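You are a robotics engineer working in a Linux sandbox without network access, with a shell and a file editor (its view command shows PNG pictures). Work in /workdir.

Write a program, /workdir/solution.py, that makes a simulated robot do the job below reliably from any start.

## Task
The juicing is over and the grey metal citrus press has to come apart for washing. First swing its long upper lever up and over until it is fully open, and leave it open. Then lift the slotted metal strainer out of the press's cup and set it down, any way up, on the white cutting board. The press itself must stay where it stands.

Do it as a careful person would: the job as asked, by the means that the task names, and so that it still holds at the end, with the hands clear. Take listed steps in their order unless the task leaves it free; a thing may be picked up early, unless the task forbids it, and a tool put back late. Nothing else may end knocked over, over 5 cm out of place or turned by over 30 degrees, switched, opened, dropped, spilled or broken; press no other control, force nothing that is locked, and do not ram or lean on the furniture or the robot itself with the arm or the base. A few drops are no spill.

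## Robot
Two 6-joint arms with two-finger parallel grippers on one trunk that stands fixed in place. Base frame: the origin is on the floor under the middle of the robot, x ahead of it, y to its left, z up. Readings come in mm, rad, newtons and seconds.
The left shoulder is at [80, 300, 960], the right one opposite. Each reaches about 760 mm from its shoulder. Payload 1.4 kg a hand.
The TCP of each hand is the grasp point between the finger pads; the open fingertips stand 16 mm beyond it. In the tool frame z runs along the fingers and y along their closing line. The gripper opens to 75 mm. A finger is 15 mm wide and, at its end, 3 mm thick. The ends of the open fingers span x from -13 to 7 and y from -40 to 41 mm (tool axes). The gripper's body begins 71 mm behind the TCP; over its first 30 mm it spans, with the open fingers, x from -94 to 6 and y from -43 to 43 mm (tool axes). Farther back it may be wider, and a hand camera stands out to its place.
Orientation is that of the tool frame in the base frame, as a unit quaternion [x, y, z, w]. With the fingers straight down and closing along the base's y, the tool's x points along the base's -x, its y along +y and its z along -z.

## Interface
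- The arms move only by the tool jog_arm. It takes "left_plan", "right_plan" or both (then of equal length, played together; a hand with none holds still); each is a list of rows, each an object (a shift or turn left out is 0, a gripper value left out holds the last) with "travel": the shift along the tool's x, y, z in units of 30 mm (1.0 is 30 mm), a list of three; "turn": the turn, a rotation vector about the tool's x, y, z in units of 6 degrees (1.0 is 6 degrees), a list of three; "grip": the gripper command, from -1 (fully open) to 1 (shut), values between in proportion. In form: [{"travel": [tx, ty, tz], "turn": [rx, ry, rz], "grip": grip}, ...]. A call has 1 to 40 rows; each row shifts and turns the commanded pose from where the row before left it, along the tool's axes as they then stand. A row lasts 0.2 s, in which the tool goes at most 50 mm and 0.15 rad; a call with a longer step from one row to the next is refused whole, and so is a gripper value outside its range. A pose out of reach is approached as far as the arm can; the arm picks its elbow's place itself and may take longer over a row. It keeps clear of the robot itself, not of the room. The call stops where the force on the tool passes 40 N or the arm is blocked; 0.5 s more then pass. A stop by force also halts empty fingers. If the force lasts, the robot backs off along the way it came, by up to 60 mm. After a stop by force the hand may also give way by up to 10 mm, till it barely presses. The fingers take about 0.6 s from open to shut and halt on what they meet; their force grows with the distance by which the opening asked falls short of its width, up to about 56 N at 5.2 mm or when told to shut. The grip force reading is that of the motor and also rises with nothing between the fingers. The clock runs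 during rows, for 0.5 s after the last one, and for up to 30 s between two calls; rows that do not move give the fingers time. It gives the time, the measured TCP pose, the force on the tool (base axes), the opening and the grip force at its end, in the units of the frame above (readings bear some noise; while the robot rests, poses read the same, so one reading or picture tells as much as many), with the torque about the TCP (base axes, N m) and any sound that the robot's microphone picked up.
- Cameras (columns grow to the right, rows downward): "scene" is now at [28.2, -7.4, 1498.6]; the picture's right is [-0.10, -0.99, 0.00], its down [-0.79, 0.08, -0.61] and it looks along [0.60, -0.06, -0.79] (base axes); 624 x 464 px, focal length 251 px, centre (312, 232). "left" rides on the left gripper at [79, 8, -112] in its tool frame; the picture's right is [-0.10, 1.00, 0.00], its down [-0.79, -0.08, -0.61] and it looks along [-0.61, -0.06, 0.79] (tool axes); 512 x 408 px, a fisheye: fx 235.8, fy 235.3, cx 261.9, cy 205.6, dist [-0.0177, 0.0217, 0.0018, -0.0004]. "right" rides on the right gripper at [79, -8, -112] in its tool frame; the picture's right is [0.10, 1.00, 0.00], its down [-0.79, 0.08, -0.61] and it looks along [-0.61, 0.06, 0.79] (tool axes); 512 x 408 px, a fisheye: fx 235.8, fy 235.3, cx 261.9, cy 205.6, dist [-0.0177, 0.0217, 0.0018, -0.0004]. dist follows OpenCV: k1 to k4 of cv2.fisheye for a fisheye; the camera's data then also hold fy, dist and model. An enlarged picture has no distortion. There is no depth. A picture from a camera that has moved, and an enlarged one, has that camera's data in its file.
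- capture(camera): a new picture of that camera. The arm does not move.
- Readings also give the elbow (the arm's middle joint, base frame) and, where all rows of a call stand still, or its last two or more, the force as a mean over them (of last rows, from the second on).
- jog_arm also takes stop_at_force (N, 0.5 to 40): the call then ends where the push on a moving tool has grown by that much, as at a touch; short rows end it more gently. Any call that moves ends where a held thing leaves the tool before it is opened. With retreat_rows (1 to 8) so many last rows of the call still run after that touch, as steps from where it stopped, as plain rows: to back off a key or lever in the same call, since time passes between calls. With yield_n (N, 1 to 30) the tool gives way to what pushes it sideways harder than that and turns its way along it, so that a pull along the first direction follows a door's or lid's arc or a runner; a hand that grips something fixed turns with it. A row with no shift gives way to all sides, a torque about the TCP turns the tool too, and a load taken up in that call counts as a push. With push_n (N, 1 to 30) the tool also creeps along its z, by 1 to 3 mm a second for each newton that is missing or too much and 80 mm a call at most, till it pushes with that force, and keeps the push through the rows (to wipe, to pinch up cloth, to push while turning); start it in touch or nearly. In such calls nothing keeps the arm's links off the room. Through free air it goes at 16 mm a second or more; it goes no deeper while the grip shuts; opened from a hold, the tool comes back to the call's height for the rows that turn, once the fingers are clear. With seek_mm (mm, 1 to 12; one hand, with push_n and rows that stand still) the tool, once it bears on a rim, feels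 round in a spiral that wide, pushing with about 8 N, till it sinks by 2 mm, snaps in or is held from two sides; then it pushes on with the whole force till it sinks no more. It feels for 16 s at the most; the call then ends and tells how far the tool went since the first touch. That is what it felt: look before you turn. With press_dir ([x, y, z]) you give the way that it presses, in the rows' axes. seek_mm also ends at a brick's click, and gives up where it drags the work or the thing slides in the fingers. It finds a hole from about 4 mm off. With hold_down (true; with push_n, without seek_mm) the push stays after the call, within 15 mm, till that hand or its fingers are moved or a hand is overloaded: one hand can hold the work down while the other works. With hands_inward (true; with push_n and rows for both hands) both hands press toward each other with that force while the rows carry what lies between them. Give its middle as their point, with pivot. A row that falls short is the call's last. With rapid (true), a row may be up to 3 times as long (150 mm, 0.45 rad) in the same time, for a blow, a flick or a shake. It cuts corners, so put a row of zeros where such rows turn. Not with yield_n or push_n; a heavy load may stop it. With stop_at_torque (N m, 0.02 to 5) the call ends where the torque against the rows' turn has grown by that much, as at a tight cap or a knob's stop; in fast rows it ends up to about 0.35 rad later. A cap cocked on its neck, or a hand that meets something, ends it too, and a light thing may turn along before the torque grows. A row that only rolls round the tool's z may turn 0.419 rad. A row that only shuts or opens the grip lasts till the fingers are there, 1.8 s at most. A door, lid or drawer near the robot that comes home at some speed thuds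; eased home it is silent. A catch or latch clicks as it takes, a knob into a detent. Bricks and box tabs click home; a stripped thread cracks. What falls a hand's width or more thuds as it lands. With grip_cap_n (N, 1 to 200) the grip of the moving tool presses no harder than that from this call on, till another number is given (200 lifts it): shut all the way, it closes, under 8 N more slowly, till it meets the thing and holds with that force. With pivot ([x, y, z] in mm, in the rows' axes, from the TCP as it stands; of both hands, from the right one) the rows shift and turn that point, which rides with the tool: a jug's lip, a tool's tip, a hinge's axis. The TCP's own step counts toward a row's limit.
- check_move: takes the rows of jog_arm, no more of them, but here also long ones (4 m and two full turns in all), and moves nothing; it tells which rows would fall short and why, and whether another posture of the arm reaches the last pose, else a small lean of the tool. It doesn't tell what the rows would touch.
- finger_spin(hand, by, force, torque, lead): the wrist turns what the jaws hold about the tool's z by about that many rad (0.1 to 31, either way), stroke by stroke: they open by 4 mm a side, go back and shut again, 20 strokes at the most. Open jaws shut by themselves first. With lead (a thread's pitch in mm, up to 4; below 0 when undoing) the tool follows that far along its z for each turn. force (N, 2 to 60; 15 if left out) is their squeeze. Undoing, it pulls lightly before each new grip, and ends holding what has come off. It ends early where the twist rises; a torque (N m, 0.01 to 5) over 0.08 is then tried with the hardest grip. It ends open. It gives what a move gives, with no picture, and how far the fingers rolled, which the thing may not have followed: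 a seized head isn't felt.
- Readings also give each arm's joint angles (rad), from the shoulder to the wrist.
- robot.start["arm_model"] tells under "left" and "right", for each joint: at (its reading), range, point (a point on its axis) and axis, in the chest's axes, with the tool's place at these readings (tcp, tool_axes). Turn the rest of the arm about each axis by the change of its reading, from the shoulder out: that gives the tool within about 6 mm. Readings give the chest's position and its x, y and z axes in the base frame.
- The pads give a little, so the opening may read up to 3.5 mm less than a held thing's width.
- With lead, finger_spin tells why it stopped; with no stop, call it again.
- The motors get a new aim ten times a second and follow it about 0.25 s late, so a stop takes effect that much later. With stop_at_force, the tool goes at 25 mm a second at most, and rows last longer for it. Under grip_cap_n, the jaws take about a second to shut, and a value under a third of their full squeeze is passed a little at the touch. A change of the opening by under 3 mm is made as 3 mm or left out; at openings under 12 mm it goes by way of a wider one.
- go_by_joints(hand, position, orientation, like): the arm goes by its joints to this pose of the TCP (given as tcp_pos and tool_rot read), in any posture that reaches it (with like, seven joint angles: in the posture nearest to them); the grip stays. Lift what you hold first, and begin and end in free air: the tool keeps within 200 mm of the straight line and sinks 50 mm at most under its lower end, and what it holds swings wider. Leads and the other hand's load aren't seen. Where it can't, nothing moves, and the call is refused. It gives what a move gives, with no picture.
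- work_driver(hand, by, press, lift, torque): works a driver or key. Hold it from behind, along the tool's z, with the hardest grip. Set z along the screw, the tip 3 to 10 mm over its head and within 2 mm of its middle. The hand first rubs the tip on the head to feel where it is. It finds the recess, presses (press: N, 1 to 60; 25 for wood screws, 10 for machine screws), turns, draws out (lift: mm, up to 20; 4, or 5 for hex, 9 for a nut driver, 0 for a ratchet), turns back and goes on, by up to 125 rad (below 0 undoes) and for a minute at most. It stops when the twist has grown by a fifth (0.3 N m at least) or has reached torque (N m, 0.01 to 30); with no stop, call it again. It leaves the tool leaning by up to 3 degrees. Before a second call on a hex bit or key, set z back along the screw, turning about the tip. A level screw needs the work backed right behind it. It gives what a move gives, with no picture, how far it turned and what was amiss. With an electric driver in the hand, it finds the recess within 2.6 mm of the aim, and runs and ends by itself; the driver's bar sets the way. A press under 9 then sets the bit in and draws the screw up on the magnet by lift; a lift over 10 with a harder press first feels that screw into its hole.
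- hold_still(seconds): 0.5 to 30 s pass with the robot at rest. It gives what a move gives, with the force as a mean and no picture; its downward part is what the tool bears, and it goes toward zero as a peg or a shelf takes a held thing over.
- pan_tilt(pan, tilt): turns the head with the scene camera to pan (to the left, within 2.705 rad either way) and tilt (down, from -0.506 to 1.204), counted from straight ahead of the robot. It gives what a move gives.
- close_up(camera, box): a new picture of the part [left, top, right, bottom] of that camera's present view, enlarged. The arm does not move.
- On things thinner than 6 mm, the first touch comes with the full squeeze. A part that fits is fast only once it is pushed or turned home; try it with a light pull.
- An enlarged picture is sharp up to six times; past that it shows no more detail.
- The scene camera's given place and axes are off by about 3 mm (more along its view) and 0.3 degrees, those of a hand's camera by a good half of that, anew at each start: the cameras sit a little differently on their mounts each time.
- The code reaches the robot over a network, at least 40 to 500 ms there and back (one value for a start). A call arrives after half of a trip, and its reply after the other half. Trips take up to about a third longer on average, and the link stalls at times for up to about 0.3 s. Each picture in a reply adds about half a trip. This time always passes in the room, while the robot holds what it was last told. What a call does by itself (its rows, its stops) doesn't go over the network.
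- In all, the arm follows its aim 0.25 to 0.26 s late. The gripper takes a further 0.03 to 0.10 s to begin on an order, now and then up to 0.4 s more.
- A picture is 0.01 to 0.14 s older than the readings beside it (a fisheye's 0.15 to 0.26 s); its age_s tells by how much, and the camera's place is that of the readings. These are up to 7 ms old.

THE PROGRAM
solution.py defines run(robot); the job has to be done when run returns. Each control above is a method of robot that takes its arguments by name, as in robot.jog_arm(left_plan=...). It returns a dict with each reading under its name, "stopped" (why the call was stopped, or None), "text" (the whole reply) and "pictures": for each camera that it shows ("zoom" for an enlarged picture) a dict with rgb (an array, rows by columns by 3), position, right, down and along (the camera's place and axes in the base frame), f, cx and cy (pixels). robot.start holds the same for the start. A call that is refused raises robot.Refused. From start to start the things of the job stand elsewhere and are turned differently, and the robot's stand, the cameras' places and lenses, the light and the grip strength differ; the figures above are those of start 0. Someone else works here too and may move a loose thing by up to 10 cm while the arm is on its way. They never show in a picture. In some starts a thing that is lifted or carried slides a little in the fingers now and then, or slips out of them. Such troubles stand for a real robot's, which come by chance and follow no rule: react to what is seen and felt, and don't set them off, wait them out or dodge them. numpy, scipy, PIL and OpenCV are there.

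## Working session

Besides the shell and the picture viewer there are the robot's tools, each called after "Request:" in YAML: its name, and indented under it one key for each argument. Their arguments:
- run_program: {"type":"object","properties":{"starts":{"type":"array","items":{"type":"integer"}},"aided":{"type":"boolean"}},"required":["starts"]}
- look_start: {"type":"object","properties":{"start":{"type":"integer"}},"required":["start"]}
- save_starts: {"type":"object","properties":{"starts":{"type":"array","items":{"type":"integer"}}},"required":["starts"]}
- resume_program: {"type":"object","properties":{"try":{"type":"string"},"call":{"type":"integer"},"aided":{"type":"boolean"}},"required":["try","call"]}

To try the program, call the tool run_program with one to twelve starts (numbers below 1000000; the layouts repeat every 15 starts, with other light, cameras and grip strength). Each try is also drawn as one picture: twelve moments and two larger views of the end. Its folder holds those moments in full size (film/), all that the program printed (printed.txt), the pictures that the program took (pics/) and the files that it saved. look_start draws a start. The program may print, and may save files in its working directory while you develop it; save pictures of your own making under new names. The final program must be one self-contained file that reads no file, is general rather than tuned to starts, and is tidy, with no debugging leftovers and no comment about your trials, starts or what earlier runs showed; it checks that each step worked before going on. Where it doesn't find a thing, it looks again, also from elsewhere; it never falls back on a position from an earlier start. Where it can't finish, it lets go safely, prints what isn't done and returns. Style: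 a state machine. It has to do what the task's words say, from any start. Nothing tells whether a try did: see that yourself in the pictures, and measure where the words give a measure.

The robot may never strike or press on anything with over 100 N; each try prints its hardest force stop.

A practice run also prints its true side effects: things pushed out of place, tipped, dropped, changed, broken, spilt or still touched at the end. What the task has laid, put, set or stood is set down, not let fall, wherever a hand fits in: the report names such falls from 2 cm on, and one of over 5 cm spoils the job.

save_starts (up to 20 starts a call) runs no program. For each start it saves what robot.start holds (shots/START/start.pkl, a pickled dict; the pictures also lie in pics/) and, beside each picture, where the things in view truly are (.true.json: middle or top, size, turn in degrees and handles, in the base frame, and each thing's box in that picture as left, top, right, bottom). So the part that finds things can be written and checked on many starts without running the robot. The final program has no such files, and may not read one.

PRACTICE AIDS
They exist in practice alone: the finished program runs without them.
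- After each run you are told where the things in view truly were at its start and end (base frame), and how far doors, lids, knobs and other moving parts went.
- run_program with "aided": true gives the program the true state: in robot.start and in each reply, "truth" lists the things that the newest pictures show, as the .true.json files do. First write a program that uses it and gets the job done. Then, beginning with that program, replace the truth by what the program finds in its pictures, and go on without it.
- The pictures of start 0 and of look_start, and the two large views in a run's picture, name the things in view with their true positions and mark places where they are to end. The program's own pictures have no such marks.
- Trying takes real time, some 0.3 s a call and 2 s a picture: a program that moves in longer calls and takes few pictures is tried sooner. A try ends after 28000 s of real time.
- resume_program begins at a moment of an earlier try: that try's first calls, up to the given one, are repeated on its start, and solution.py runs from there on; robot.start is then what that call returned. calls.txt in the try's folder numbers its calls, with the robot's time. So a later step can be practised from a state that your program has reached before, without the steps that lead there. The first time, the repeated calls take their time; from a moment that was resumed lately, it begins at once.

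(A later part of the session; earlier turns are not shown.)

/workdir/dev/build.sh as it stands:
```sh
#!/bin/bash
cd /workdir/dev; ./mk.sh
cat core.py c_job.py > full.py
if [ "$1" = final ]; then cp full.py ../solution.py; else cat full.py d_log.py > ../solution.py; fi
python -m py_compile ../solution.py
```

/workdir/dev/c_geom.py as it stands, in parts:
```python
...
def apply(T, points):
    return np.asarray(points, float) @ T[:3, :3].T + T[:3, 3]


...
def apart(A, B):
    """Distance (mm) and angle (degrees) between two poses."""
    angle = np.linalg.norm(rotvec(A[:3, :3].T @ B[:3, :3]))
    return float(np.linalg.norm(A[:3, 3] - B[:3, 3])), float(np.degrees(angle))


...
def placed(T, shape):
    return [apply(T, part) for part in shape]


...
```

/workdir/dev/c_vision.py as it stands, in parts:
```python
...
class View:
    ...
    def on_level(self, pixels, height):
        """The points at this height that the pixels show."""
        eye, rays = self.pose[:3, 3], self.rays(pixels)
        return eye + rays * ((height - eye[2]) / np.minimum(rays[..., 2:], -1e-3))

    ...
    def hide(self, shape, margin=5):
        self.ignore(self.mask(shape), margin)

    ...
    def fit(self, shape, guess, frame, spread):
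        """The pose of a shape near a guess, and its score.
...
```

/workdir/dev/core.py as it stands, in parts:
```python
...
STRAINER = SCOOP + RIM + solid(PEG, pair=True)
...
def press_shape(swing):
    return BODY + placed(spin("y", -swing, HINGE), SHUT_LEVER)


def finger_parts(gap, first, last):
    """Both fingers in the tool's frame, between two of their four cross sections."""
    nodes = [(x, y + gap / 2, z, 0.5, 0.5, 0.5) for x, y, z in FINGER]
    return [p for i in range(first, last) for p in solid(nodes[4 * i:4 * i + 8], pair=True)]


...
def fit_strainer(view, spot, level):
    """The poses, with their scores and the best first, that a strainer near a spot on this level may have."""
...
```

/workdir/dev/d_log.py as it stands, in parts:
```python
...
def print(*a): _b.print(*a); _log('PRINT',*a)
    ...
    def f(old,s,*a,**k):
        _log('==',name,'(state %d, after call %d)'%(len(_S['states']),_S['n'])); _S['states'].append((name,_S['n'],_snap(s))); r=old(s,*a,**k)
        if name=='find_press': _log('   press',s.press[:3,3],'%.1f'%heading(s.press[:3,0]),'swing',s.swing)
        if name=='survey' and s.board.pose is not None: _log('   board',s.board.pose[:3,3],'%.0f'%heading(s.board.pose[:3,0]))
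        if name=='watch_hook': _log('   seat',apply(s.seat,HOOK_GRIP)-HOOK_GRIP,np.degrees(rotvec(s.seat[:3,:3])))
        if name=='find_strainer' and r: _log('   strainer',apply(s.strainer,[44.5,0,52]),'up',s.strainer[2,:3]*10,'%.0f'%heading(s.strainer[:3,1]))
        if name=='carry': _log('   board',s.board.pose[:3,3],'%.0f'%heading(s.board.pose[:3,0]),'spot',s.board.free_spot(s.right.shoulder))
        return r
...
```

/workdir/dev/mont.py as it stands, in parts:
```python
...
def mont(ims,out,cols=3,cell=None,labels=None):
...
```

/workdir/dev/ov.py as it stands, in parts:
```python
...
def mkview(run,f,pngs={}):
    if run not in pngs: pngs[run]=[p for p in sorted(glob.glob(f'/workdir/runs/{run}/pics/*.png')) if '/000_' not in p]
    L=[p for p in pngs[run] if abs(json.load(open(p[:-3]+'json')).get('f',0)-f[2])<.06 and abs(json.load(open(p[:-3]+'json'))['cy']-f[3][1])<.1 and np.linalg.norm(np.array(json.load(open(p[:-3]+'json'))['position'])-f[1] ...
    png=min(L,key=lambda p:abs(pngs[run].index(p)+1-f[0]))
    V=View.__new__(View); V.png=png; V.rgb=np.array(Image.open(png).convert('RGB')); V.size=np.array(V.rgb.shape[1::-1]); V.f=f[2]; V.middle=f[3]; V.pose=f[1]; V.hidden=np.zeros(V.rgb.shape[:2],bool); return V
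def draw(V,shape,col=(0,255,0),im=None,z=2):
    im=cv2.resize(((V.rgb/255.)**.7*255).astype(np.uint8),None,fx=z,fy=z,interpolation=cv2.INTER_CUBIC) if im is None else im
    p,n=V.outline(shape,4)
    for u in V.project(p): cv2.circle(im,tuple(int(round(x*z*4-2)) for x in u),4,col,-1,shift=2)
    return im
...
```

```bash
cd /workdir/dev && cat c_vision.py c_arm.py
```

```text
# ---------------------------------------------------------------- pictures

class View:
    """A pinhole picture with its camera, and the fitting of shapes to the edges in it."""

    def __init__(self, picture, mount=np.eye(4)):
        self.rgb = np.asarray(picture["rgb"])
        self.size = np.array(self.rgb.shape[1::-1])
        self.f, self.middle = picture["f"], np.array([picture["cx"], picture["cy"]])
        axes = Rotation.from_matrix(np.c_[picture["right"], picture["down"], picture["along"]])
        self.pose = pose(picture["position"], axes.as_matrix()) @ mount
        self.hidden = np.zeros(self.rgb.shape[:2], bool)

    def project(self, points):
        p = apply(inv(self.pose), points)
        return self.middle + self.f * p[..., :2] / np.maximum(p[..., 2:], 1e-3)

    def rays(self, pixels):
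        flat = (np.asarray(pixels, float) - self.middle) / self.f
        return np.concatenate([flat, np.ones_like(flat[..., :1])], -1) @ self.pose[:3, :3].T

    def on_level(self, pixels, height):
        """The points at this height that the pixels show."""
        eye, rays = self.pose[:3, 3], self.rays(pixels)
        return eye + rays * ((height - eye[2]) / np.minimum(rays[..., 2:], -1e-3))

    def in_front(self, shape):
        return [p for p in shape if ((p - self.pose[:3, 3]) @ self.pose[:3, 2]).min() > 15]

    def mask(self, shape):
        mask = np.zeros(self.rgb.shape[:2], np.uint8)
        for part in self.in_front(shape):
            hull = cv2.convexHull(self.project(part).astype(np.float32))
            cv2.fillConvexPoly(mask, np.round((hull - 0.5) * 16).astype(np.int32), 1, shift=4)
        return mask > 0

    def ignore(self, region, margin):
        self.hidden |= cv2.dilate(region.astype(np.uint8), np.ones((2 * margin + 1,) * 2)) > 0

    def hide(self, shape, margin=5):
        self.ignore(self.mask(shape), margin)

    def against(self, background):
        """Keeps only strong edges before what is light in an earlier picture from the same place."""
        rays = self.rays(np.indices(self.size).T)
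        pixels = background.project(background.pose[:3, 3] + rays).astype(np.float32)
        self.ignore(cv2.remap(background.tone, pixels, None, cv2.INTER_NEAREST, borderValue=1) < 0.72, 1)
        self.tone = self.tone / 3

    def outline(self, shape, step, whole=False):
        """Points on the shape's visible silhouette, with their outward normals in the picture."""
        points, normals = [np.zeros((0, 3))], [np.zeros((0, 2))]
        for part in self.in_front(shape):
            uv = self.project(part)
            a = cv2.convexHull(uv.astype(np.float32), returnPoints=False)[:, 0]
            b = np.roll(a, -1)
            side = uv[b] - uv[a]
            length = np.linalg.norm(side, axis=1) + 1e-9
            run = np.r_[0, np.cumsum(length)]
            at = np.arange(step / 2, min(run[-1], 5000), step)
            i = np.searchsorted(run, at) - 1
            share = ((at - run[i]) / length[i])[:, None]
            points.append(part[a[i]] * (1 - share) + part[b[i]] * share)
            normals.append(np.c_[side[i, 1], -side[i, 0]] / length[i, None])
        points, normals = np.vstack(points), np.vstack(normals)
        uv, covered = self.project(points), self.mask(shape) | (self.hidden & (not whole))
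        keep = (uv > 3).all(1) & (uv < self.size - 3).all(1)
        for reach in (1.5, 4):
            q = np.clip(uv + normals * reach, 0, self.size - 1).astype(int)
            keep &= ~covered[q[:, 1], q[:, 0]]
        return points[keep], normals[keep]

    @cached_property
    def tone(self):
        """Brightness with a little of the warm tint that sets the counter off from metal."""
        root = np.sqrt(self.rgb.astype(np.float32) + 4)
        root /= np.percentile(root.reshape(-1, 3), 75, axis=0).astype(np.float32)
        return cv2.GaussianBlur(root @ np.float32([1, 0.5, -0.5]), (0, 0), 0.8)

    @cached_property
    def edge_distance(self):
        """For each of 16 gradient directions, every pixel's distance to such an edge."""
        gx, gy = (cv2.Sobel(self.tone, cv2.CV_32F, *d) * 500 for d in ((1, 0), (0, 1)))
        edge = cv2.Canny(gx.astype(np.int16), gy.astype(np.int16), 48, 88, L2gradient=True) > 0
        angle = np.arctan2(gy, gx)
        masks = [edge & ~self.hidden & (np.cos(angle - k * np.pi / 8) > 0.946) for k in range(16)]
        return np.array([cv2.distanceTransform((~m).astype(np.uint8), cv2.DIST_L2, 3) for m in masks])

    def agreement(self, uv, normals, reach):
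        """How well outlines (the last axes) lie on edges; a bright inside counts half."""
        k = np.round(np.arctan2(normals[..., 1], normals[..., 0]) * 8 / np.pi).astype(int)
        x, y = (np.clip(uv[..., i], 0, self.size[i] - 1).astype(int) for i in range(2))
        dark = 1 - self.edge_distance[k % 16, y, x] / reach
        bright = 1 - self.edge_distance[(k + 8) % 16, y, x] / reach
        return np.maximum(np.maximum(dark, bright / 2), 0).mean(-1)

    def edge_offsets(self, uv, normals, reach):
        """Distance along each normal to the likeliest edge, and that edge's strength."""
        s = np.arange(-reach - 1, reach + 1.01, 0.5)
        profile = 0
        for k in (-1.5, 0, 1.5):
            start = uv + k * np.c_[-normals[:, 1], normals[:, 0]] - 0.5
            q = (start[:, None] + normals[:, None] * s[:, None]).astype(np.float32)
            profile = profile + cv2.remap(self.tone, q, None, cv2.INTER_LINEAR,
                                          borderMode=cv2.BORDER_REPLICATE) / 3
        rise, s = profile[:, 4:] - profile[:, :-4], s[2:-2]
        rise = np.maximum(rise, -rise / 2)
        i = np.clip((rise * np.exp(-(s / reach) ** 2)).argmax(1), 1, len(s) - 2)
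        a, b, c = (rise[np.arange(len(i)), i + k] for k in (-1, 0, 1))
        return s[i] + np.clip((a - c) / np.minimum(a - 2 * b + c, -1e-6), -2, 2) / 4, b

    def flow(self, points, frame):
        """How far each point moves in the picture per shift along and turn about a frame's axes."""
        p = apply(inv(self.pose), points)
        axes = self.pose[:3, :3].T
        by_shift = (axes[:2] - (p[:, :2] / p[:, 2:])[..., None] * axes[2]) * (self.f / p[:, 2, None, None])
        by_turn = np.cross((points - frame[:3, 3])[:, None], by_shift)
        return np.concatenate([by_shift @ frame[:3, :3], by_turn @ frame[:3, :3]], -1)

    def score(self, shape):
        """The share of the shape's outline that lies on an edge."""
        points, normals = self.outline(shape, 4)
        if len(points) < 15:
            return 0.0
        offset, strength = self.edge_offsets(self.project(points), normals, 4)
        return float(np.mean(np.exp(-(offset / 1.5) ** 2) * np.clip(strength / 0.04, 0, 1)))

    def contrast(self, shape):
        """How much darker the picture is within the shape than just around it."""
        inside = self.mask(shape)
        around = (cv2.dilate(inside.astype(np.uint8), np.ones((25, 25))) > 0) & ~inside & ~self.hidden
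        return np.median(self.tone[around]) - np.median(self.tone[inside]) if around.any() else 0.0

    def fit(self, shape, guess, frame, spread):
        """The pose of a shape near a guess, and its score.

        spread tells how far the guess may be off along (mm) and about (degrees) the frame's axes.
        """
        spread = np.r_[spread[:3], np.radians(spread[3:])]

        def moved(change):
            return frame @ pose(change[:3]) @ turn(change[3:]) @ inv(frame) @ guess

        def merit(change):
            return self.score(placed(moved(change), shape)) - 0.003 * np.sum((change / spread) ** 2)

        change = np.zeros(6)
        for reaches in ((14, 10, 7, 5), (6, 4, 3, 2)):
            points, normals = self.outline(placed(moved(change), shape), 9)
            if len(points) < 8:
                return guess, 0.0
            rivals = self.search(points, normals, frame, change, spread, reaches)
            change = max((self.settle(shape, moved, frame, c, spread) for c in rivals), key=merit)
        return moved(change), self.score(placed(moved(change), shape))

    def search(self, points, normals, frame, start, spread, reaches):
        """Anneals a swarm of pose changes on the edge maps; gives the best few that differ."""
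        random = np.random.default_rng(0)
        uv, flow = self.project(points), self.flow(points, frame)
        motion = np.einsum("nij,nik->jk", flow, flow) / len(points)

        def steps(pixels, count):
            cover = np.linalg.inv(motion * 6 / pixels ** 2 + np.diag(1 / spread ** 2))
            return random.normal(size=(count, 6)) @ np.linalg.cholesky(cover).T

        swarm = start + steps(reaches[0] ** 2 / 1.5, 5000) * 1.3
        for reach in reaches:
            merit = self.agreement(uv + np.einsum("nij,kj->kni", flow, swarm - start), normals, reach)
            best = swarm[np.argsort(0.004 * ((swarm / spread) ** 2).sum(1) - merit)[:40]]
            swarm = np.vstack([best, np.repeat(best, 35, 0) + steps(0.7 * reach, 1400)])
        rivals = []
        for change in best:
            if len(rivals) < 3 and all((change - c) @ motion @ (change - c) > 12 for c in rivals):
                rivals.append(change)
        return rivals

    def settle(self, shape, moved, frame, change, spread):
        """Draws the outline onto the nearest edges by robust least squares."""
        for reach in (8, 6, 4, 3):
            points, normals = self.outline(placed(moved(change), shape), 5)
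            if len(points) < 8:
                break
            offset, strength = self.edge_offsets(self.project(points), normals, reach)
            slope = np.einsum("ni,nij->nj", normals, self.flow(points, frame))
            step = np.zeros(6)
            for _ in range(6):
                miss = (offset - slope @ step) * 3 / reach
                weight = np.clip(strength / 0.08, 0, 1) ** 2 / (1 + miss ** 2) ** 2 / 4
                step = np.linalg.solve(slope.T @ (slope * weight[:, None]) + np.diag(1 / spread ** 2),
                                       slope.T @ (weight * offset) - change / spread ** 2)
            change = change + step
        return change


# ---------------------------------------------------------------- the robot

class Setback(Exception):
    """A step did not go as planned."""


class Link:
    """The robot's controls and its newest readings."""

    def __init__(self, robot):
        self.robot, self.readings = robot, dict(robot.start)

    def call(self, control, **arguments):
        try:
            reply = getattr(self.robot, control)(**arguments)
        except self.robot.Refused as refusal:
            raise Setback(f"{control} was refused: {refusal}") from refusal
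        self.readings.update(reply)
        return reply

    def close_up(self, camera, box):
        return self.call("close_up", camera=camera, box=[int(v) for v in box])["pictures"]["zoom"]


class Head:
    def __init__(self, link):
        self.link, self.view = link, None

    def overview(self, pan, tilt):
        self.link.call("pan_tilt", pan=pan, tilt=tilt)
        return self.look()

    def look(self):
        self.view = View(self.link.call("capture", camera="scene")["pictures"]["scene"])
        return self.view

    def close_up(self, place, radius):
        """An enlarged picture of what lies within about this radius of a place."""
        depth = apply(inv(self.view.pose), place)[2]
        half = np.minimum(radius * self.view.f / depth, 200) * self.view.size / self.view.size[1]
        middle = np.clip(self.view.project(place), half, self.view.size - half - 1)
        return View(self.link.close_up("scene", [*(middle - half), *(middle + half)]))


class Kinematics:
    JOINTS = [0, 1, 3, 4, 5, 6]

    def __init__(self, model, chest):
        self.zero, self.range = (np.array(model[k])[self.JOINTS] for k in ("at", "range"))
        self.points = np.array(model["point"])[self.JOINTS] + chest
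        self.axes = np.array([unit(model["axis"][j]) for j in self.JOINTS])
        axes = Rotation.from_matrix(np.array(model["tool_axes"]).T).as_matrix()
        self.tool = pose(np.array(model["tcp"]) + chest, axes)

    def forward(self, angles):
        """The tool's pose, and the point and the axis of each joint."""
        T, points, axes = np.eye(4), [], []
        for point, axis, angle in zip(self.points, self.axes, angles - self.zero):
            points.append(apply(T, point))
            axes.append(T[:3, :3] @ axis)
            T = T @ turn(axis * angle, point)
        return T @ self.tool, np.array(points), np.array(axes)

    def solve(self, goal, angles, margin=0.06):
        """Joint angles for a tool pose, well within the joints' ranges, or None."""
        low, high = self.range[:, 0] + margin + [0, 0, 0.2, 0, 0, 0], self.range[:, 1] - margin
        for _ in range(40):
            T, points, axes = self.forward(angles)
            miss = np.r_[goal[:3, 3] - T[:3, 3], 200 * rotvec(goal[:3, :3] @ T[:3, :3].T)]
            if np.linalg.norm(miss) < 0.05:
                return angles
            J = np.r_[np.cross(axes, T[:3, 3] - points).T, 200 * axes.T]
            step = np.linalg.solve(J.T @ J + 100 * np.eye(6), J.T @ miss)
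            angles = np.clip(angles + step * min(1, 0.4 / np.abs(step).max()), low, high)
        return None


class Arm:
    SLACK = np.array([14, 40, 32, 28, 20, 16]) / 1000

    def __init__(self, link, side):
        self.link, self.side = link, side
        start = link.robot.start
        self.kinematics = Kinematics(start["arm_model"][side], np.array(start["chest position"]))
        self.shoulder = self.kinematics.points[0]
        self.aim = self.pose
        self.fisheye = View(start["pictures"][side])
        self.camera = inv(self.pose) @ self.fisheye.pose
        self.mount = np.eye(4)

    @property
    def pose(self):
        readings = self.link.readings
        axes = Rotation.from_quat(readings[self.side + "_tool_rot"]).as_matrix()
        return pose(readings[self.side + "_tcp_pos"], axes)

    @property
    def gap(self):
        return self.link.readings[self.side + "_finger_gap"]

    @property
    def angles(self):
        return np.array(self.link.readings[self.side + "_joint angles"])[Kinematics.JOINTS]

    def joints_at(self, goal):
        angles = self.kinematics.solve(goal, self.angles, margin=-0.03)
        if angles is None:
            raise Setback(f"the {self.side} arm cannot get there")
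        return angles

    def reaches(self, goal):
        return self.kinematics.solve(goal, self.angles) is not None

    def first_in_reach(self, goals, what):
        goal = next(filter(self.reaches, goals), None)
        if goal is None:
            raise Setback(f"{what} is out of reach")
        return goal

    def jog(self, rows, **options):
        """Plays rows; gives why the arm did not get to their end, or None."""
        for first in range(0, len(rows), 40):
            reply = self.link.call("jog_arm", **{self.side + "_plan": rows[first:first + 40]}, **options)
            if reply["stopped"] or "out of reach" in reply["text"]:
                self.aim = self.pose
                return reply["stopped"] or "a pose was out of reach"
        return None

    def attempt(self, *goals, step=40, **options):
        """Goes straight from goal to goal in steps of at most so many mm; gives what jog gives."""
        rows = []
        for goal in goals:
            distance, angle = apart(self.aim, goal)
            count = int(max(distance / step, angle / 7.5)) + 1
            way = [blend(self.aim, goal, k / count) for k in range(count + 1)]
            rows += [{"travel": (change[:3, 3] / 30).tolist(),
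                      "turn": (np.degrees(rotvec(change[:3, :3])) / 6).tolist()}
                     for change in (inv(a) @ b for a, b in zip(way, way[1:]))]
            self.aim = goal
        return self.jog(rows + [{"travel": [0, 0, 0]}], **options)

    def move(self, *goals, **options):
        trouble = self.attempt(*goals, **options)
        if trouble:
            raise Setback(f"the {self.side} arm: {trouble}")

    def home_in(self, goal, step=10):
        """A short move that makes up for how far the soft arm rests off its command."""
        self.move(self.aim @ inv(self.pose) @ goal, step=step)

    def run_up(self, goal):
        """Joint turns that lead forward into a pose and take up each joint's friction and play."""
        turns = self.joints_at(goal) - self.joints_at(raised(goal @ shift(0, 0, -13), 3))
        return np.copysign(np.maximum(np.abs(turns), self.SLACK), turns)

    def arrive(self, goal, run_up):
        """Homes in by way of a run-up: after the same run-up the arm rests the same way off its command."""
        command = self.aim @ inv(self.pose) @ goal
        end = self.joints_at(command)
        self.move(*[self.kinematics.forward(end - run_up * k / 5)[0] for k in range(5, 0, -1)], command, step=10)

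    def travel(self, goal, step=40):
        """A long move through free air, on which all joints turn evenly."""
        start, end = self.angles, self.joints_at(goal)
        distance, angle = apart(self.pose, goal)
        count = int(max(distance / step, angle / 7.5) * 1.25) + 1
        way = [self.kinematics.forward(start + (end - start) * k / count)[0] for k in range(1, count)]
        self.move(*way, goal, step=step)

    def set_gap(self, gap, force=200):
        self.jog([{"grip": float(np.clip(1 - gap / 37.5, -1, 1))}] + [{"travel": [0, 0, 0]}] * 2, grip_cap_n=force)

    def close_up(self, points):
        """An enlarged picture of these points from the hand's camera."""
        p = apply(inv(self.pose @ self.camera), points)
        aside = np.linalg.norm(p[:, :2], axis=1, keepdims=True) + 1e-9
        pixels = self.fisheye.middle + self.fisheye.f * np.arctan2(aside, p[:, 2:]) * p[:, :2] / aside
        low = np.clip(pixels.min(0) - 15, (60, 20), (380, 300))
        high = np.clip(pixels.max(0) + 15, low + 80, (460, 390))
        return View(self.link.close_up(self.side, [*low, *high]), self.mount)

    def look_at(self, points):
        view = self.close_up(points)
        view.hide(placed(self.pose, finger_parts(self.gap, 0, 3)))
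        return view

    def calibrate(self):
        """Finds how the camera sits on its mount from where it sees the open fingers."""
        self.mount = np.eye(4)
        view = self.close_up(apply(self.pose, list(product([0], (-55, 55), (-25, 35)))))
        view.hide(placed(self.pose, finger_parts(self.gap, 2, 3)), 8)
        seen, score = view.fit(finger_parts(self.gap, 0, 2), self.pose, self.pose, (3, 3, 3, 0.1, 0.1, 0.1))
        if score > 0.5:
            self.mount = inv(view.pose) @ self.pose @ inv(seen) @ view.pose
        return score > 0.5
```

```bash
cd /workdir/dev && cat d_log.py d_drop.py t6.py t7.py sm.sh lg.sh ed.py resume.py mk.sh; ls ..; ls ../tries 2>/dev/null | tail -30
```

```text
# ======== dev logging only ========
import time as _t, pickle as _pk, builtins as _b
np.set_printoptions(suppress=True,precision=1,linewidth=220)
_f=open('log.txt','w'); _S={'n':0,'pic':0,'fits':[],'states':[]}
def _log(*a): _b.print(*a,file=_f,flush=True)
def print(*a): _b.print(*a); _log('PRINT',*a)
def _wrap(cls,name,fn):
    old=getattr(cls,name)
    def w(s,*a,**k): return fn(old,s,*a,**k)
    w.__name__=name; setattr(cls,name,w)
def _call(old,s,control,**k):
    r=old(s,control,**k); _S['n']+=1; _S['link']=s
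    if 'sound' in r['text'] or 'heard' in r['text']: _log('  SOUND',[l for l in r['text'].split('\n') if 'sound' in l or 'heard' in l])
    if r.get('pictures') and control in('capture','close_up'):
        _S['pic']+=1
        tr=[f"{t['name'][-8:]} {t.get('centre',t.get('top'))} "+(f"now {t['now']}" if 'now' in t else f"y{t.get('yaw')} t{t.get('tilt')}") for t in r.get('truth',[]) if t['name']=='citrus press' or 'strainer' in t['name']]
        _log(f"#{_S['n']} pic{_S['pic']} {control} {k['camera']}",'; '.join(tr).replace('.0',''))
    return r
_wrap(Link,'call',_call)
def _jog(old,s,rows,**k):
    A=s.aim; t=old(s,rows,**k); M=s.pose; r=s.link.readings
    _log(f"#{_S['n']} {r['time']:.1f}s {s.side} {len(rows)}r",M[:3,3],'az %.0f dip %.0f'%(heading(M[:3,2]),-np.degrees(np.arcsin(M[2,2]))),'err',M[:3,3]-A[:3,3],'F',np.array(r[s.side+'_wrist_force']),'gap',s.gap,r[s.side+'_gripper_force'],t or '')
    return t
_wrap(Arm,'jog',_jog)
def _fit(old,s,shape,guess,frame,spread):
    T,sc=old(s,shape,guess,frame,spread); _S['fits'].append((_S['pic'],s.pose,s.f,s.middle,len(shape),guess,frame,spread,T,sc))
    _log('   fit n=%d sc %.2f'%(len(shape),sc),'d',apply(T,[60,0,70])-apply(guess,[60,0,70]),'rot',np.degrees(rotvec(T[:3,:3]@guess[:3,:3].T)))
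    return T,sc
_wrap(View,'fit',_fit)
def _snap(j):
    import copy
    d={k:v for k,v in vars(j).items() if k not in('head','left','right','board','link','pending','backdrop')}
    if d.get('before') is not None: d['before']=dict(rgb=d['before'].rgb,f=d['before'].f,cx=d['before'].middle[0],cy=d['before'].middle[1],position=d['before'].pose[:3,3],right=d['before'].pose[:3,0],down=d['before'].pose[:3,1],along=d['before'].pose[:3,2])
    st=j.head.link.robot.start
    return copy.deepcopy(dict(job=d,board=vars(j.board),arms={a.side:dict(aim=a.aim,mount=a.mount,camera=a.camera) for a in(j.left,j.right)},
        start={'arm_model':st['arm_model'],'chest position':st['chest position'],'pictures':{s:{**st['pictures'][s],'rgb':np.zeros((2,2,3),np.uint8)} for s in('left','right')}},
        readings={k:v for k,v in j.head.link.readings.items() if k not in('pictures','truth','text','arm_model')}))
def _state(name):
    def f(old,s,*a,**k):
        _log('==',name,'(state %d, after call %d)'%(len(_S['states']),_S['n'])); _S['states'].append((name,_S['n'],_snap(s))); r=old(s,*a,**k)
        if name=='find_press': _log('   press',s.press[:3,3],'%.1f'%heading(s.press[:3,0]),'swing',s.swing)
        if name=='survey' and s.board.pose is not None: _log('   board',s.board.pose[:3,3],'%.0f'%heading(s.board.pose[:3,0]))
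        if name=='watch_hook': _log('   seat',apply(s.seat,HOOK_GRIP)-HOOK_GRIP,np.degrees(rotvec(s.seat[:3,:3])))
        if name=='find_strainer' and r: _log('   strainer',apply(s.strainer,[44.5,0,52]),'up',s.strainer[2,:3]*10,'%.0f'%heading(s.strainer[:3,1]))
        if name=='carry': _log('   board',s.board.pose[:3,3],'%.0f'%heading(s.board.pose[:3,0]),'spot',s.board.free_spot(s.right.shoulder))
        return r
    return f
for _n in [n for n in vars(Job) if n in('survey','find_press','fork_lever','swing_lever','watch_hook','reach_hook','pinch_hook','lift_out','carry','set_down','recover','find_strainer','pick_up','back_off','give_up','check_strainer')]: _wrap(Job,_n,_state(_n))
def _sp(old,s,arm,*a,**k):
    r=old(s,arm,*a,**k); _log('   tip',apply(inv(r)@arm.pose,[0,0,16])); return r
_wrap(Job,'sight_press',_sp)
def _spr(old,s,*a,**k):
    r=old(s,*a,**k); _log('   TIP',apply(inv(r)@s.right.pose,[0,0,16])); return r
_wrap(Job,'sight_hook',_spr); _wrap(Job,'sight_lying',_spr)
def _sl(old,s,*a,**k):
    r=old(s,*a,**k); u=s.in_hand[:3,0]; _log('   in hand: tip',apply(inv(s.in_hand),[0,0,16]),'flat dip %.1f'%np.degrees(np.arctan2(-u[2],-u[0])),'side %.1f'%np.degrees(u[1])); return r
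_wrap(Job,'sight_load',_sl)
_run=run
def run(robot):
    try: _run(robot)
    finally: _pk.dump(_S['fits'],open('fits.pkl','wb')); _pk.dump(_S['states'],open('states.pkl','wb'))
def _bp(old,s):
    r=old(s); H=s.strainer@r[0]; _log('   pick',apply(r[0],[0,0,16]),'line',r[1],'askew %.0f'%np.degrees(np.arccos(min(1,r[1]@r[0][:3,1]))),'dip %.0f'%-np.degrees(np.arcsin(H[2,2]))); return r
_wrap(Job,'best_pick',_bp)

# ======== dev only: a forced drop, to practise the recovery ========
def _drop(old,s,*goals,**k):
    import inspect
    who=[f.function for f in inspect.stack()]
    if s.side=='right' and not _S.get('dropped') and ('lift_out' in who or 'carry' in who):
        rng=_S.setdefault('rng',np.random.default_rng(int(abs(s.link.robot.start['left_tcp_pos'][0]*1e3+s.link.robot.start['right_tcp_pos'][1]*77))))
        where=_S.setdefault('where',rng.choice(['lift_out','carry'],p=[.4,.6]))
        if where in who:
            _S['dropped']=1; n=len(goals); i=int(rng.integers(4,6)) if where=='lift_out' else int(rng.integers(1,n))
            old(s,*goals[:i],blend(goals[i-1],goals[i],rng.random()),**k); _log('   DROP',where,s.pose[:3,3]); s.set_gap(20); s.set_gap(0)
            raise Setback('forced drop')
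    return old(s,*goals,**k)
_wrap(Arm,'move',_drop)
from ov import *
import time
ims=[]
for r in sys.argv[1:]:
    run=f'020_start{r}'; F=pickle.load(open(f'../runs/{run}/fits.pkl','rb')); S=pickle.load(open(f'../runs/{run}/states.pkl','rb')); j=[s for s in S if s[0]=='pick_up'][0][2]['job']
    A=[f for f in F if f[7]==(5,5,10,5,5,5)]; n=A[0][0]; V=mkview(run,A[0]); V.hide(placed(j['press'],press_shape(143)))
    t=time.time(); spot=V.on_level(V.size/2,945); R=fit_strainer(V,spot,910 if spot[1]>-150 else 921); print(run,'%.0fs'%(time.time()-t))
    B=[f for f in F if f[0]>n and f[7]==(7,7,7,3.5,3.5,3.5)][0]; H=mkview(run,B); H.hide(placed(B[6],finger_parts(25,0,3))); out=[]
    for T,sc in R[:6]:
        T2,s2=H.fit(STRAINER,T,B[6],B[7]); out.append((sc+s2,T,T2)); print('   %.2f %.2f'%(sc,s2),apply(T,[44.5,0,52]).round(),T[2,:3].round(2),'%.0f'%apart(T,T2)[1])
    _,T,T2=max(out,key=lambda o:o[0]); ims+=[draw(V,placed(T,STRAINER)),draw(H,placed(T2,STRAINER))]
mont(ims,'/tmp/m.png',4,(480,420))
from ov import *
run='020_start45'; F=pickle.load(open(f'../runs/{run}/fits.pkl','rb')); S=pickle.load(open(f'../runs/{run}/states.pkl','rb')); j=[s for s in S if s[0]=='pick_up'][0][2]['job']
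A=[f for f in F if f[7]==(5,5,10,5,5,5)]; n=A[0][0]; V=mkview(run,A[0]); V.hide(placed(j['press'],press_shape(143)))
B=[f for f in F if f[0]>n and f[7]==(7,7,7,3.5,3.5,3.5)][0]; H=mkview(run,B); H.hide(placed(B[6],finger_parts(25,0,3)))
R=[]
for yaw in (-150,-135,-120,-105):
  for p in (46,65,85):
    for r in (-15,0,15):
        T=spin('z',yaw)@spin('x',r)@spin('y',p); c=V.on_level(V.size*[.51,.45],940); T=pose(c-apply(T,STRAINER_MIDDLE))@T
        for sp in (9,4): T,sc=V.fit(STRAINER,T,pose(apply(T,STRAINER_MIDDLE),V.pose[:3,:3]),(5,5,10,sp,sp,sp))
        R.append((sc,T))
R.sort(key=lambda r:-r[0]); ims=[]
for sc,T in R[:4]:
    T2,s2=H.fit(STRAINER,T,B[6],B[7]); print('%.2f %.2f'%(sc,s2),apply(T,[44.5,0,52]).round(),T[2,:3].round(2)); ims+=[draw(V,placed(T,STRAINER)),draw(H,placed(T2,STRAINER))]
mont(ims[:2],'/tmp/m.png',2,(900,760))
#!/bin/bash
# sm.sh RUN...: one-paragraph summary of each run
for r in "$@"; do echo "### $r"; python - "$r" <<'P'
import sys,re
out=[]
for l in open(f'/workdir/runs/{sys.argv[1]}/log.txt'):
    l=l.rstrip()
    if l.startswith('=='):
        n=l.split()[1]
        if n not in('find_press',): out.append('\n'+n+'('+re.search(r'state (\d+)',l).group(1)+')')
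    elif l.startswith('   fit'): out.append('.'+re.search(r'sc \d\.(\d+)',l).group(1))
    elif l.startswith('   TIP'): out.append('T'+re.sub(r'\s+',' ',l[7:]).replace('[ ','['))
    elif l.startswith('   tip'): pass
    elif l.startswith('   '): out.append(re.sub(r'\s+',' ',l.strip()).replace('[ ','['))
    elif l.startswith('PRINT') or 'SOUND' in l: out.append('<<'+l[:130]+'>>')
    elif re.search(r' 3r ',l) and 'right' in l and float(l.split('gap ')[1].split()[0])<16: out.append('gap'+l.split('gap ')[1].split()[0])
print(' '.join(out).replace(' .','.').strip())
P
done
#!/bin/bash
# lg.sh RUN [from-state]: compact log
sed -n "/== ${2:-survey}/,\$p" /workdir/runs/$1/log.txt | sed 's/   fit n=[0-9]* sc \([0-9.]*\).*/   s\1/; s/close_up //; s/ F \[[^]]*\]//; s/; us press/; P/; s/strainer \[/S [/; s/; the commanded pose.*//' | cut -c1-170 | tr '\n' '|' | sed 's/|   / /g; s/|#[0-9]* pic/ p/g' | tr '|' '\n' | sed 's/  */ /g; s/\[ /[/g'
def sub(s,a,b):
    assert s.count(a)==1,(s.count(a),a); return s.replace(a,b)
def between(s,a,b,new):
    i=s.index(a); j=s.index(b,i); return s[:i]+new+s[j:]
"""resume.py RUN INDEX [extra.py]: builds a solution.py that goes on from a saved state"""
import sys,pickle,base64,zlib,subprocess
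run,i=sys.argv[1],int(sys.argv[2])
name,call,snap=pickle.load(open(f'/workdir/runs/{run}/states.pkl','rb'))[i]
subprocess.run(['/workdir/dev/build.sh'])
extra=open(sys.argv[3]).read() if len(sys.argv)>3 else ''
code=f'''
import base64,zlib
_snapd=_pk.loads(zlib.decompress(base64.b64decode({base64.b64encode(zlib.compress(pickle.dumps(snap)))!r})))
class _R:
    def __init__(s,r): s.r=r; s.start={{**_snapd['readings'],**_snapd['start']}}
    def __getattr__(s,n): return getattr(s.r,n)
def experiment(j): j.run(j.{name})
{extra}
def _run(robot):
    j=Job(_R(robot)); vars(j).update(_snapd['job']); vars(j.board).update(_snapd['board']); _S['n']={call}
    for a in (j.left,j.right): vars(a).update(_snapd['arms'][a.side])
    if j.before is not None: j.before=View(j.before)
    experiment(j)
'''
open('/workdir/solution.py','a').write(code); print('resume',run,'call',call,name)
#!/bin/bash
cd /workdir/dev
(printf 'from collections import Counter\nfrom functools import cached_property\nfrom itertools import product\n\n'; cat c_geom.py t_press.py t_rest.py c_press.py c_vision.py c_find.py c_arm.py) > core.py
__pycache__
dev
pics
runs
shots
solution.py
start0
```

```bash
cd /workdir/dev && cat ov.py mont.py lib.py | head -60; ls ../runs | tail -30; cat > t8.py <<'E'
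from ov import *
ims=[]
for r in (45,48):
    run=f'020_start{r}'; F=pickle.load(open(f'../runs/{run}/fits.pkl','rb'))
    A=[f for f in F if f[7]==(5,5,10,5,5,5)]; n=A[0][0]; V=mkview(run,A[0])
    B=[f for f in F if f[0]>n and f[7]==(7,7,7,3.5,3.5,3.5)][0]; H=mkview(run,B)
    for W in (V,H):
        root=np.sqrt(W.rgb.astype(np.float32)+4); root/=np.percentile(root.reshape(-1,3),75,axis=0)
        g=cv2.GaussianBlur(W.rgb.astype(np.float32)+6,(0,0),1.2); ch=np.log(g[...,0]/g[...,2]); ch=(ch-np.percentile(ch,2))/(np.percentile(ch,98)-np.percentile(ch,2))
        ims+=[W.rgb,np.dstack([np.clip(W.tone*200,0,255).astype(np.uint8)]*3),np.dstack([np.clip(ch*255,0,255).astype(np.uint8)]*3)]
mont(ims,'/tmp/m.png',6,(330,300))
E
OMP_NUM_THREADS=1 python t8.py
```

```text
import pickle,sys,glob,json,numpy as np
from full import *
from PIL import Image
from mont import mont
def png_of(run,f):
    c=[]
    for j in glob.glob(f'/workdir/runs/{run}/pics/*.json'):
        d=json.load(open(j))
        if 'position' in d and 'dist' not in d: c.append((abs(d['f']-f[2])*10+abs(d['cx']-f[3][0])+abs(d['cy']-f[3][1])+np.linalg.norm(np.array(d['position'])-f[1][:3,3]),j,d['position']))
    return min(c)[1][:-4]+'png'
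def mkview(run,f,pngs={}):
    if run not in pngs: pngs[run]=[p for p in sorted(glob.glob(f'/workdir/runs/{run}/pics/*.png')) if '/000_' not in p]
    L=[p for p in pngs[run] if abs(json.load(open(p[:-3]+'json')).get('f',0)-f[2])<.06 and abs(json.load(open(p[:-3]+'json'))['cy']-f[3][1])<.1 and np.linalg.norm(np.array(json.load(open(p[:-3]+'json'))['position'])-f[1][:3,3])<6]
    png=min(L,key=lambda p:abs(pngs[run].index(p)+1-f[0]))
    V=View.__new__(View); V.png=png; V.rgb=np.array(Image.open(png).convert('RGB')); V.size=np.array(V.rgb.shape[1::-1]); V.f=f[2]; V.middle=f[3]; V.pose=f[1]; V.hidden=np.zeros(V.rgb.shape[:2],bool); return V
def draw(V,shape,col=(0,255,0),im=None,z=2):
    im=cv2.resize(((V.rgb/255.)**.7*255).astype(np.uint8),None,fx=z,fy=z,interpolation=cv2.INTER_CUBIC) if im is None else im
    p,n=V.outline(shape,4)
    for u in V.project(p): cv2.circle(im,tuple(int(round(x*z*4-2)) for x in u),4,col,-1,shift=2)
    return im
if __name__=='__main__':
    run=sys.argv[1]; F=pickle.load(open(f'../runs/{run}/fits.pkl','rb')); ims=[]
    for k in map(int,sys.argv[2:]):
        f=[f for f in F if f[0]==k][-1]; V=mkview(run,f); print(V.png); V.hide(placed(f[6],finger_parts(22,0,3)))
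        im=draw(V,placed(f[8],press_shape(143)+HOOK)); V.hidden[:]=0; draw(V,placed(f[6],finger_parts(22,0,3)),(255,0,0),im); ims.append(im[::-1,::-1].copy())
    mont(ims,'/tmp/m.png',2,(800,800))
import sys,pickle
from PIL import Image, ImageDraw
def mont(ims,out,cols=3,cell=None,labels=None):
    ims=[Image.open(i).convert("RGB") if isinstance(i,str) else Image.fromarray(i) if not isinstance(i,Image.Image) else i for i in ims]
    w=cell[0] if cell else max(i.width for i in ims); h=cell[1] if cell else max(i.height for i in ims)
    W=Image.new('RGB',(w*cols,h*((len(ims)+cols-1)//cols)))
    for k,im in enumerate(ims):
        if cell:
            s=min(w/im.width,h/im.height); im=im.resize((int(im.width*s),int(im.height*s)),Image.LANCZOS)
        W.paste(im,((k%cols)*w,(k//cols)*h))
        ImageDraw.Draw(W).text(((k%cols)*w+3,(k//cols)*h+3),str(labels[k] if labels else k),fill=(255,0,0))
    W.save(out)
if __name__=='__main__':
    L=pickle.load(open(sys.argv[1]+'/log.pkl','rb'))
    idx=eval(sys.argv[2]) if len(sys.argv)>2 else range(len(L))
    cols=int(sys.argv[3]) if len(sys.argv)>3 else 4
    cw=int(sys.argv[4]) if len(sys.argv)>4 else 1600//cols
    mont([L[i]['pic']['rgb'] for i in idx],'/workdir/pics/a.png',cols,(cw,int(cw*.78)),[f"{i} {L[i]['tag']}" for i in idx])
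import pickle, json
import numpy as np, cv2
from scipy.spatial.transform import Rotation as Rot
UP=np.array([0,0,1.])
def unit(v):
    v=np.asarray(v,float); return v/np.linalg.norm(v)
def rot(v): return Rot.from_rotvec(v).as_matrix()
def rotvec(R): return Rot.from_matrix(R).as_rotvec()
def frame(z,yhint):
    z=unit(z); y=np.array(yhint,float); y=unit(y-z*(y@z))
    return np.c_[np.cross(y,z),y,z]
def project(c,P):
    d=np.array(P)-c['position']
    return np.stack([c['cx']+c['f']*(d@c['right'])/(d@c['along']),c['cy']+c['f']*(d@c['down'])/(d@c['along'])],-1)
class ArmModel:
    def __init__(s, m, chest):
011_start3
012_start3
012_start4
013_start3
014_start3
015_start18
015_start4
015_start7
016_start5
016_start7
017_start0
017_start2
017_start3
018_start31
018_start35
018_start36
018_start38
018_start39
018_start40
018_start41
018_start42
018_start43
018_start44
019_start31
020_start38
020_start45
020_start46
020_start48
020_start50
020_start51
```

View /tmp/m.png

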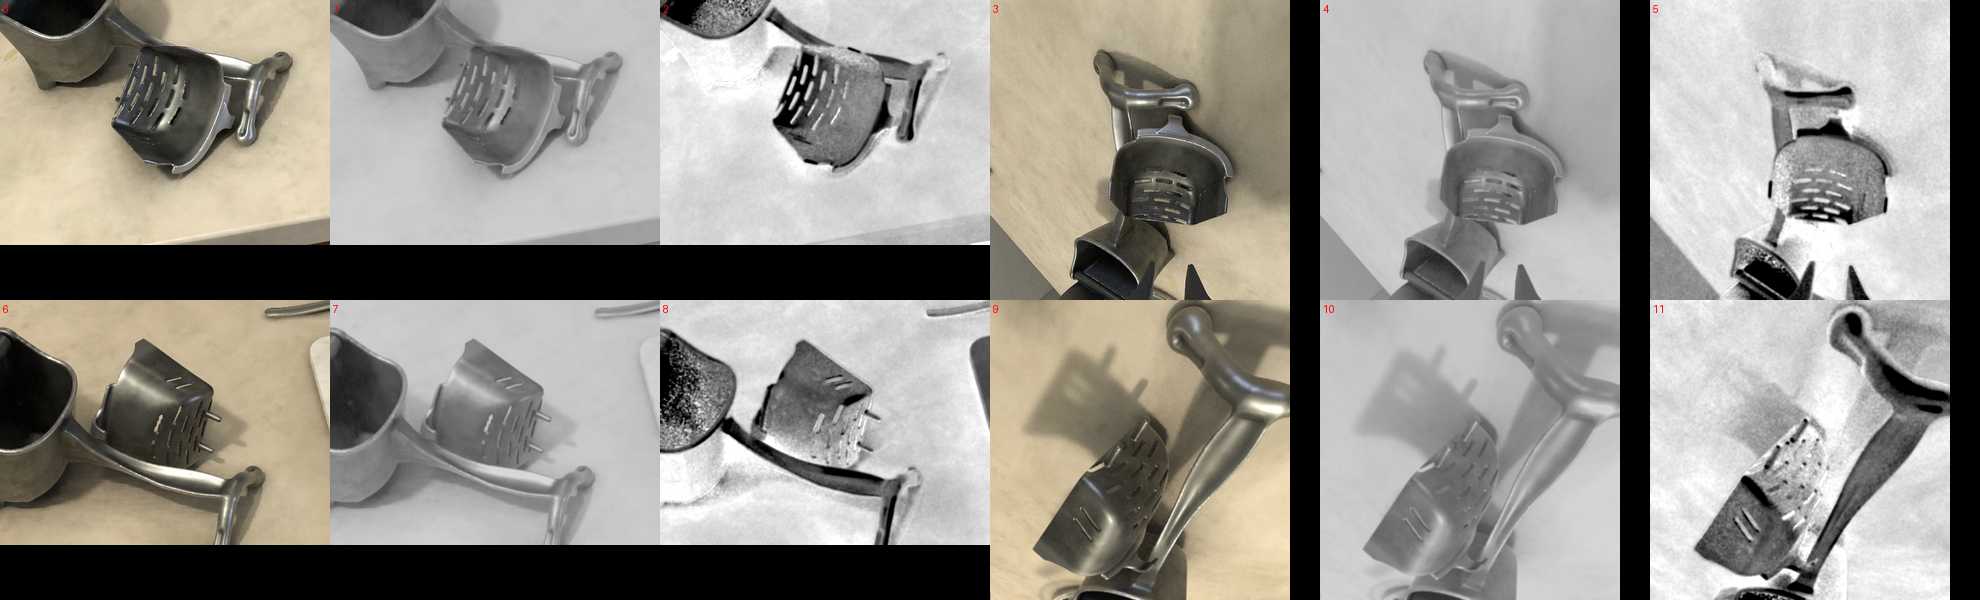

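```bash
cd /workdir/dev && cat > t9.py <<'E'
from ov import *
import time
K=float(sys.argv[1]); ims=[]
def tint(W):
    g=cv2.GaussianBlur(W.rgb.astype(np.float32)+10,(0,0),1.2); ch=np.log(g[...,0]/g[...,2]); ch-=np.percentile(ch,60)
    W.tone=W.tone+K*np.minimum(ch,0)
for r in sys.argv[2:]:
    run=f'020_start{r}'; F=pickle.load(open(f'../runs/{run}/fits.pkl','rb')); S=pickle.load(open(f'../runs/{run}/states.pkl','rb')); j=[s for s in S if s[0]=='pick_up'][0][2]['job']
    A=[f for f in F if f[7]==(5,5,10,5,5,5)]; n=A[0][0]; V=mkview(run,A[0]); V.hide(placed(j['press'],press_shape(143))); tint(V)
    t=time.time(); spot=V.on_level(V.size/2,945); R=fit_strainer(V,spot,910 if spot[1]>-150 else 921); print(run,'%.0fs'%(time.time()-t))
    B=[f for f in F if f[0]>n and f[7]==(7,7,7,3.5,3.5,3.5)][0]; H=mkview(run,B); H.hide(placed(B[6],finger_parts(25,0,3))); out=[]; tint(H)
    for T,sc in R[:6]:
        T2,s2=H.fit(STRAINER,T,B[6],B[7]); out.append((sc+s2,T,T2)); print('   %.2f %.2f'%(sc,s2),apply(T,[44.5,0,52]).round(),T[2,:3].round(2),'%.0f'%apart(T,T2)[1])
    _,T,T2=max(out,key=lambda o:o[0]); ims+=[draw(V,placed(T,STRAINER)),draw(H,placed(T2,STRAINER)),np.dstack([np.clip(H.tone*200,0,255).astype(np.uint8)]*3)]
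mont(ims,f'/tmp/m{K}.png',6,(330,300))
E
export OMP_NUM_THREADS=1; ./build.sh; (python t9.py 0.7 45 48 50 46 > /tmp/a.txt &  python t9.py 1.5 45 48 50 46 > /tmp/b.txt; wait); paste /tmp/a.txt /tmp/b.txt | expand -t 64
```

```text
020_start45 15s                                                 020_start45 15s
   0.53 0.35 [474.  80. 934.] [-0.71  0.63 -0.33] 4                0.60 0.61 [503.  59. 933.] [-0.7   0.56  0.44] 6
   0.51 0.49 [468.  44. 955.] [-0.54 -0.64 -0.55] 5                0.53 0.39 [472.  80. 936.] [-0.7   0.63 -0.34] 5
   0.50 0.45 [469.  43. 955.] [0.08 0.03 1.  ] 9                   0.51 0.44 [468.  43. 956.] [0.11 0.   0.99] 7
   0.50 0.37 [474.  66. 949.] [-0.78 -0.6  -0.18] 4                0.51 0.38 [455.  48. 949.] [-0.82 -0.3  -0.49] 3
   0.50 0.49 [484.  44. 946.] [-0.62 -0.78 -0.12] 7                0.49 0.37 [466.  82. 951.] [ 0.48 -0.24  0.84] 10
   0.49 0.36 [460.  76. 953.] [ 0.49 -0.4   0.78] 5                0.48 0.42 [467.  40. 943.] [-0.53 -0.62  0.59] 6
020_start48 14s                                                 020_start48 14s
   0.67 0.57 [577.   2. 960.] [0.34 0.92 0.17] 3                   0.67 0.56 [578.   2. 959.] [0.34 0.93 0.17] 3
   0.61 0.27 [620.  -3. 939.] [-0.47 -0.68  0.56] 7                0.63 0.46 [601.  -4. 955.] [0.82 0.54 0.17] 9
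   0.60 0.42 [599.  -4. 956.] [0.83 0.54 0.13] 9                   0.61 0.30 [615.  -2. 943.] [-0.51 -0.65  0.56] 6
   0.56 0.29 [596.  -8. 953.] [-0.26 -0.39 -0.88] 7                0.57 0.29 [604.   3. 935.] [-0.73 -0.25  0.64] 10
   0.55 0.28 [621.  -3. 937.] [-0.66  0.64  0.4 ] 7                0.55 0.31 [596.  -4. 959.] [-0.35 -0.41 -0.84] 6
   0.53 0.22 [606.   3. 934.] [-0.73 -0.25  0.64] 2                0.48 0.24 [575.   6. 952.] [ 0.25 -0.41  0.87] 6
020_start50 14s                                                 020_start50 15s
   0.61 0.59 [ 612. -256.  961.] [ 0.98 -0.13  0.13] 2             0.62 0.64 [ 614. -257.  959.] [ 0.98 -0.14  0.1 ] 2
   0.54 0.33 [ 617. -244.  956.] [-0.41 -0.32  0.86] 2             0.56 0.38 [ 624. -246.  949.] [-0.36 -0.31  0.88] 4
   0.52 0.39 [ 604. -237.  973.] [ 0.87  0.49 -0.02] 5             0.53 0.37 [ 603. -237.  974.] [0.88 0.48 0.  ] 5
   0.50 0.37 [ 616. -256.  958.] [ 0.14 -0.41  0.9 ] 2             0.51 0.35 [ 612. -255.  961.] [ 0.19 -0.39  0.9 ] 6
   0.49 0.43 [ 621. -256.  943.] [-0.39 -0.1  -0.92] 4             0.48 0.44 [ 604. -234.  962.] [0.57 0.79 0.24] 8
   0.47 0.44 [ 603. -269.  966.] [-0.31 -0.65 -0.69] 6             0.46 0.38 [ 597. -267.  972.] [0.59 0.79 0.2 ] 6
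020_start46 15s                                                 020_start46 15s
   0.70 0.71 [ 490. -280.  976.] [0.94 0.27 0.19] 6                0.69 0.67 [ 490. -280.  976.] [0.94 0.27 0.19] 6
   0.59 0.33 [ 478. -266.  985.] [0.76 0.6  0.25] 4                0.59 0.35 [ 478. -266.  986.] [0.76 0.59 0.25] 4
   0.58 0.27 [ 505. -287.  961.] [-0.24 -0.64  0.73] 4             0.57 0.42 [ 487. -268.  970.] [0.58 0.77 0.25] 3
   0.55 0.33 [ 511. -283.  947.] [-0.54 -0.42  0.72] 3             0.56 0.30 [ 505. -288.  960.] [-0.23 -0.65  0.73] 6
   0.54 0.38 [ 488. -267.  969.] [0.51 0.82 0.24] 4                0.56 0.33 [ 511. -283.  948.] [-0.55 -0.43  0.72] 3
   0.53 0.34 [ 499. -286.  957.] [-0.36 -0.29 -0.89] 7             0.53 0.37 [ 499. -286.  957.] [-0.37 -0.29 -0.88] 7
```

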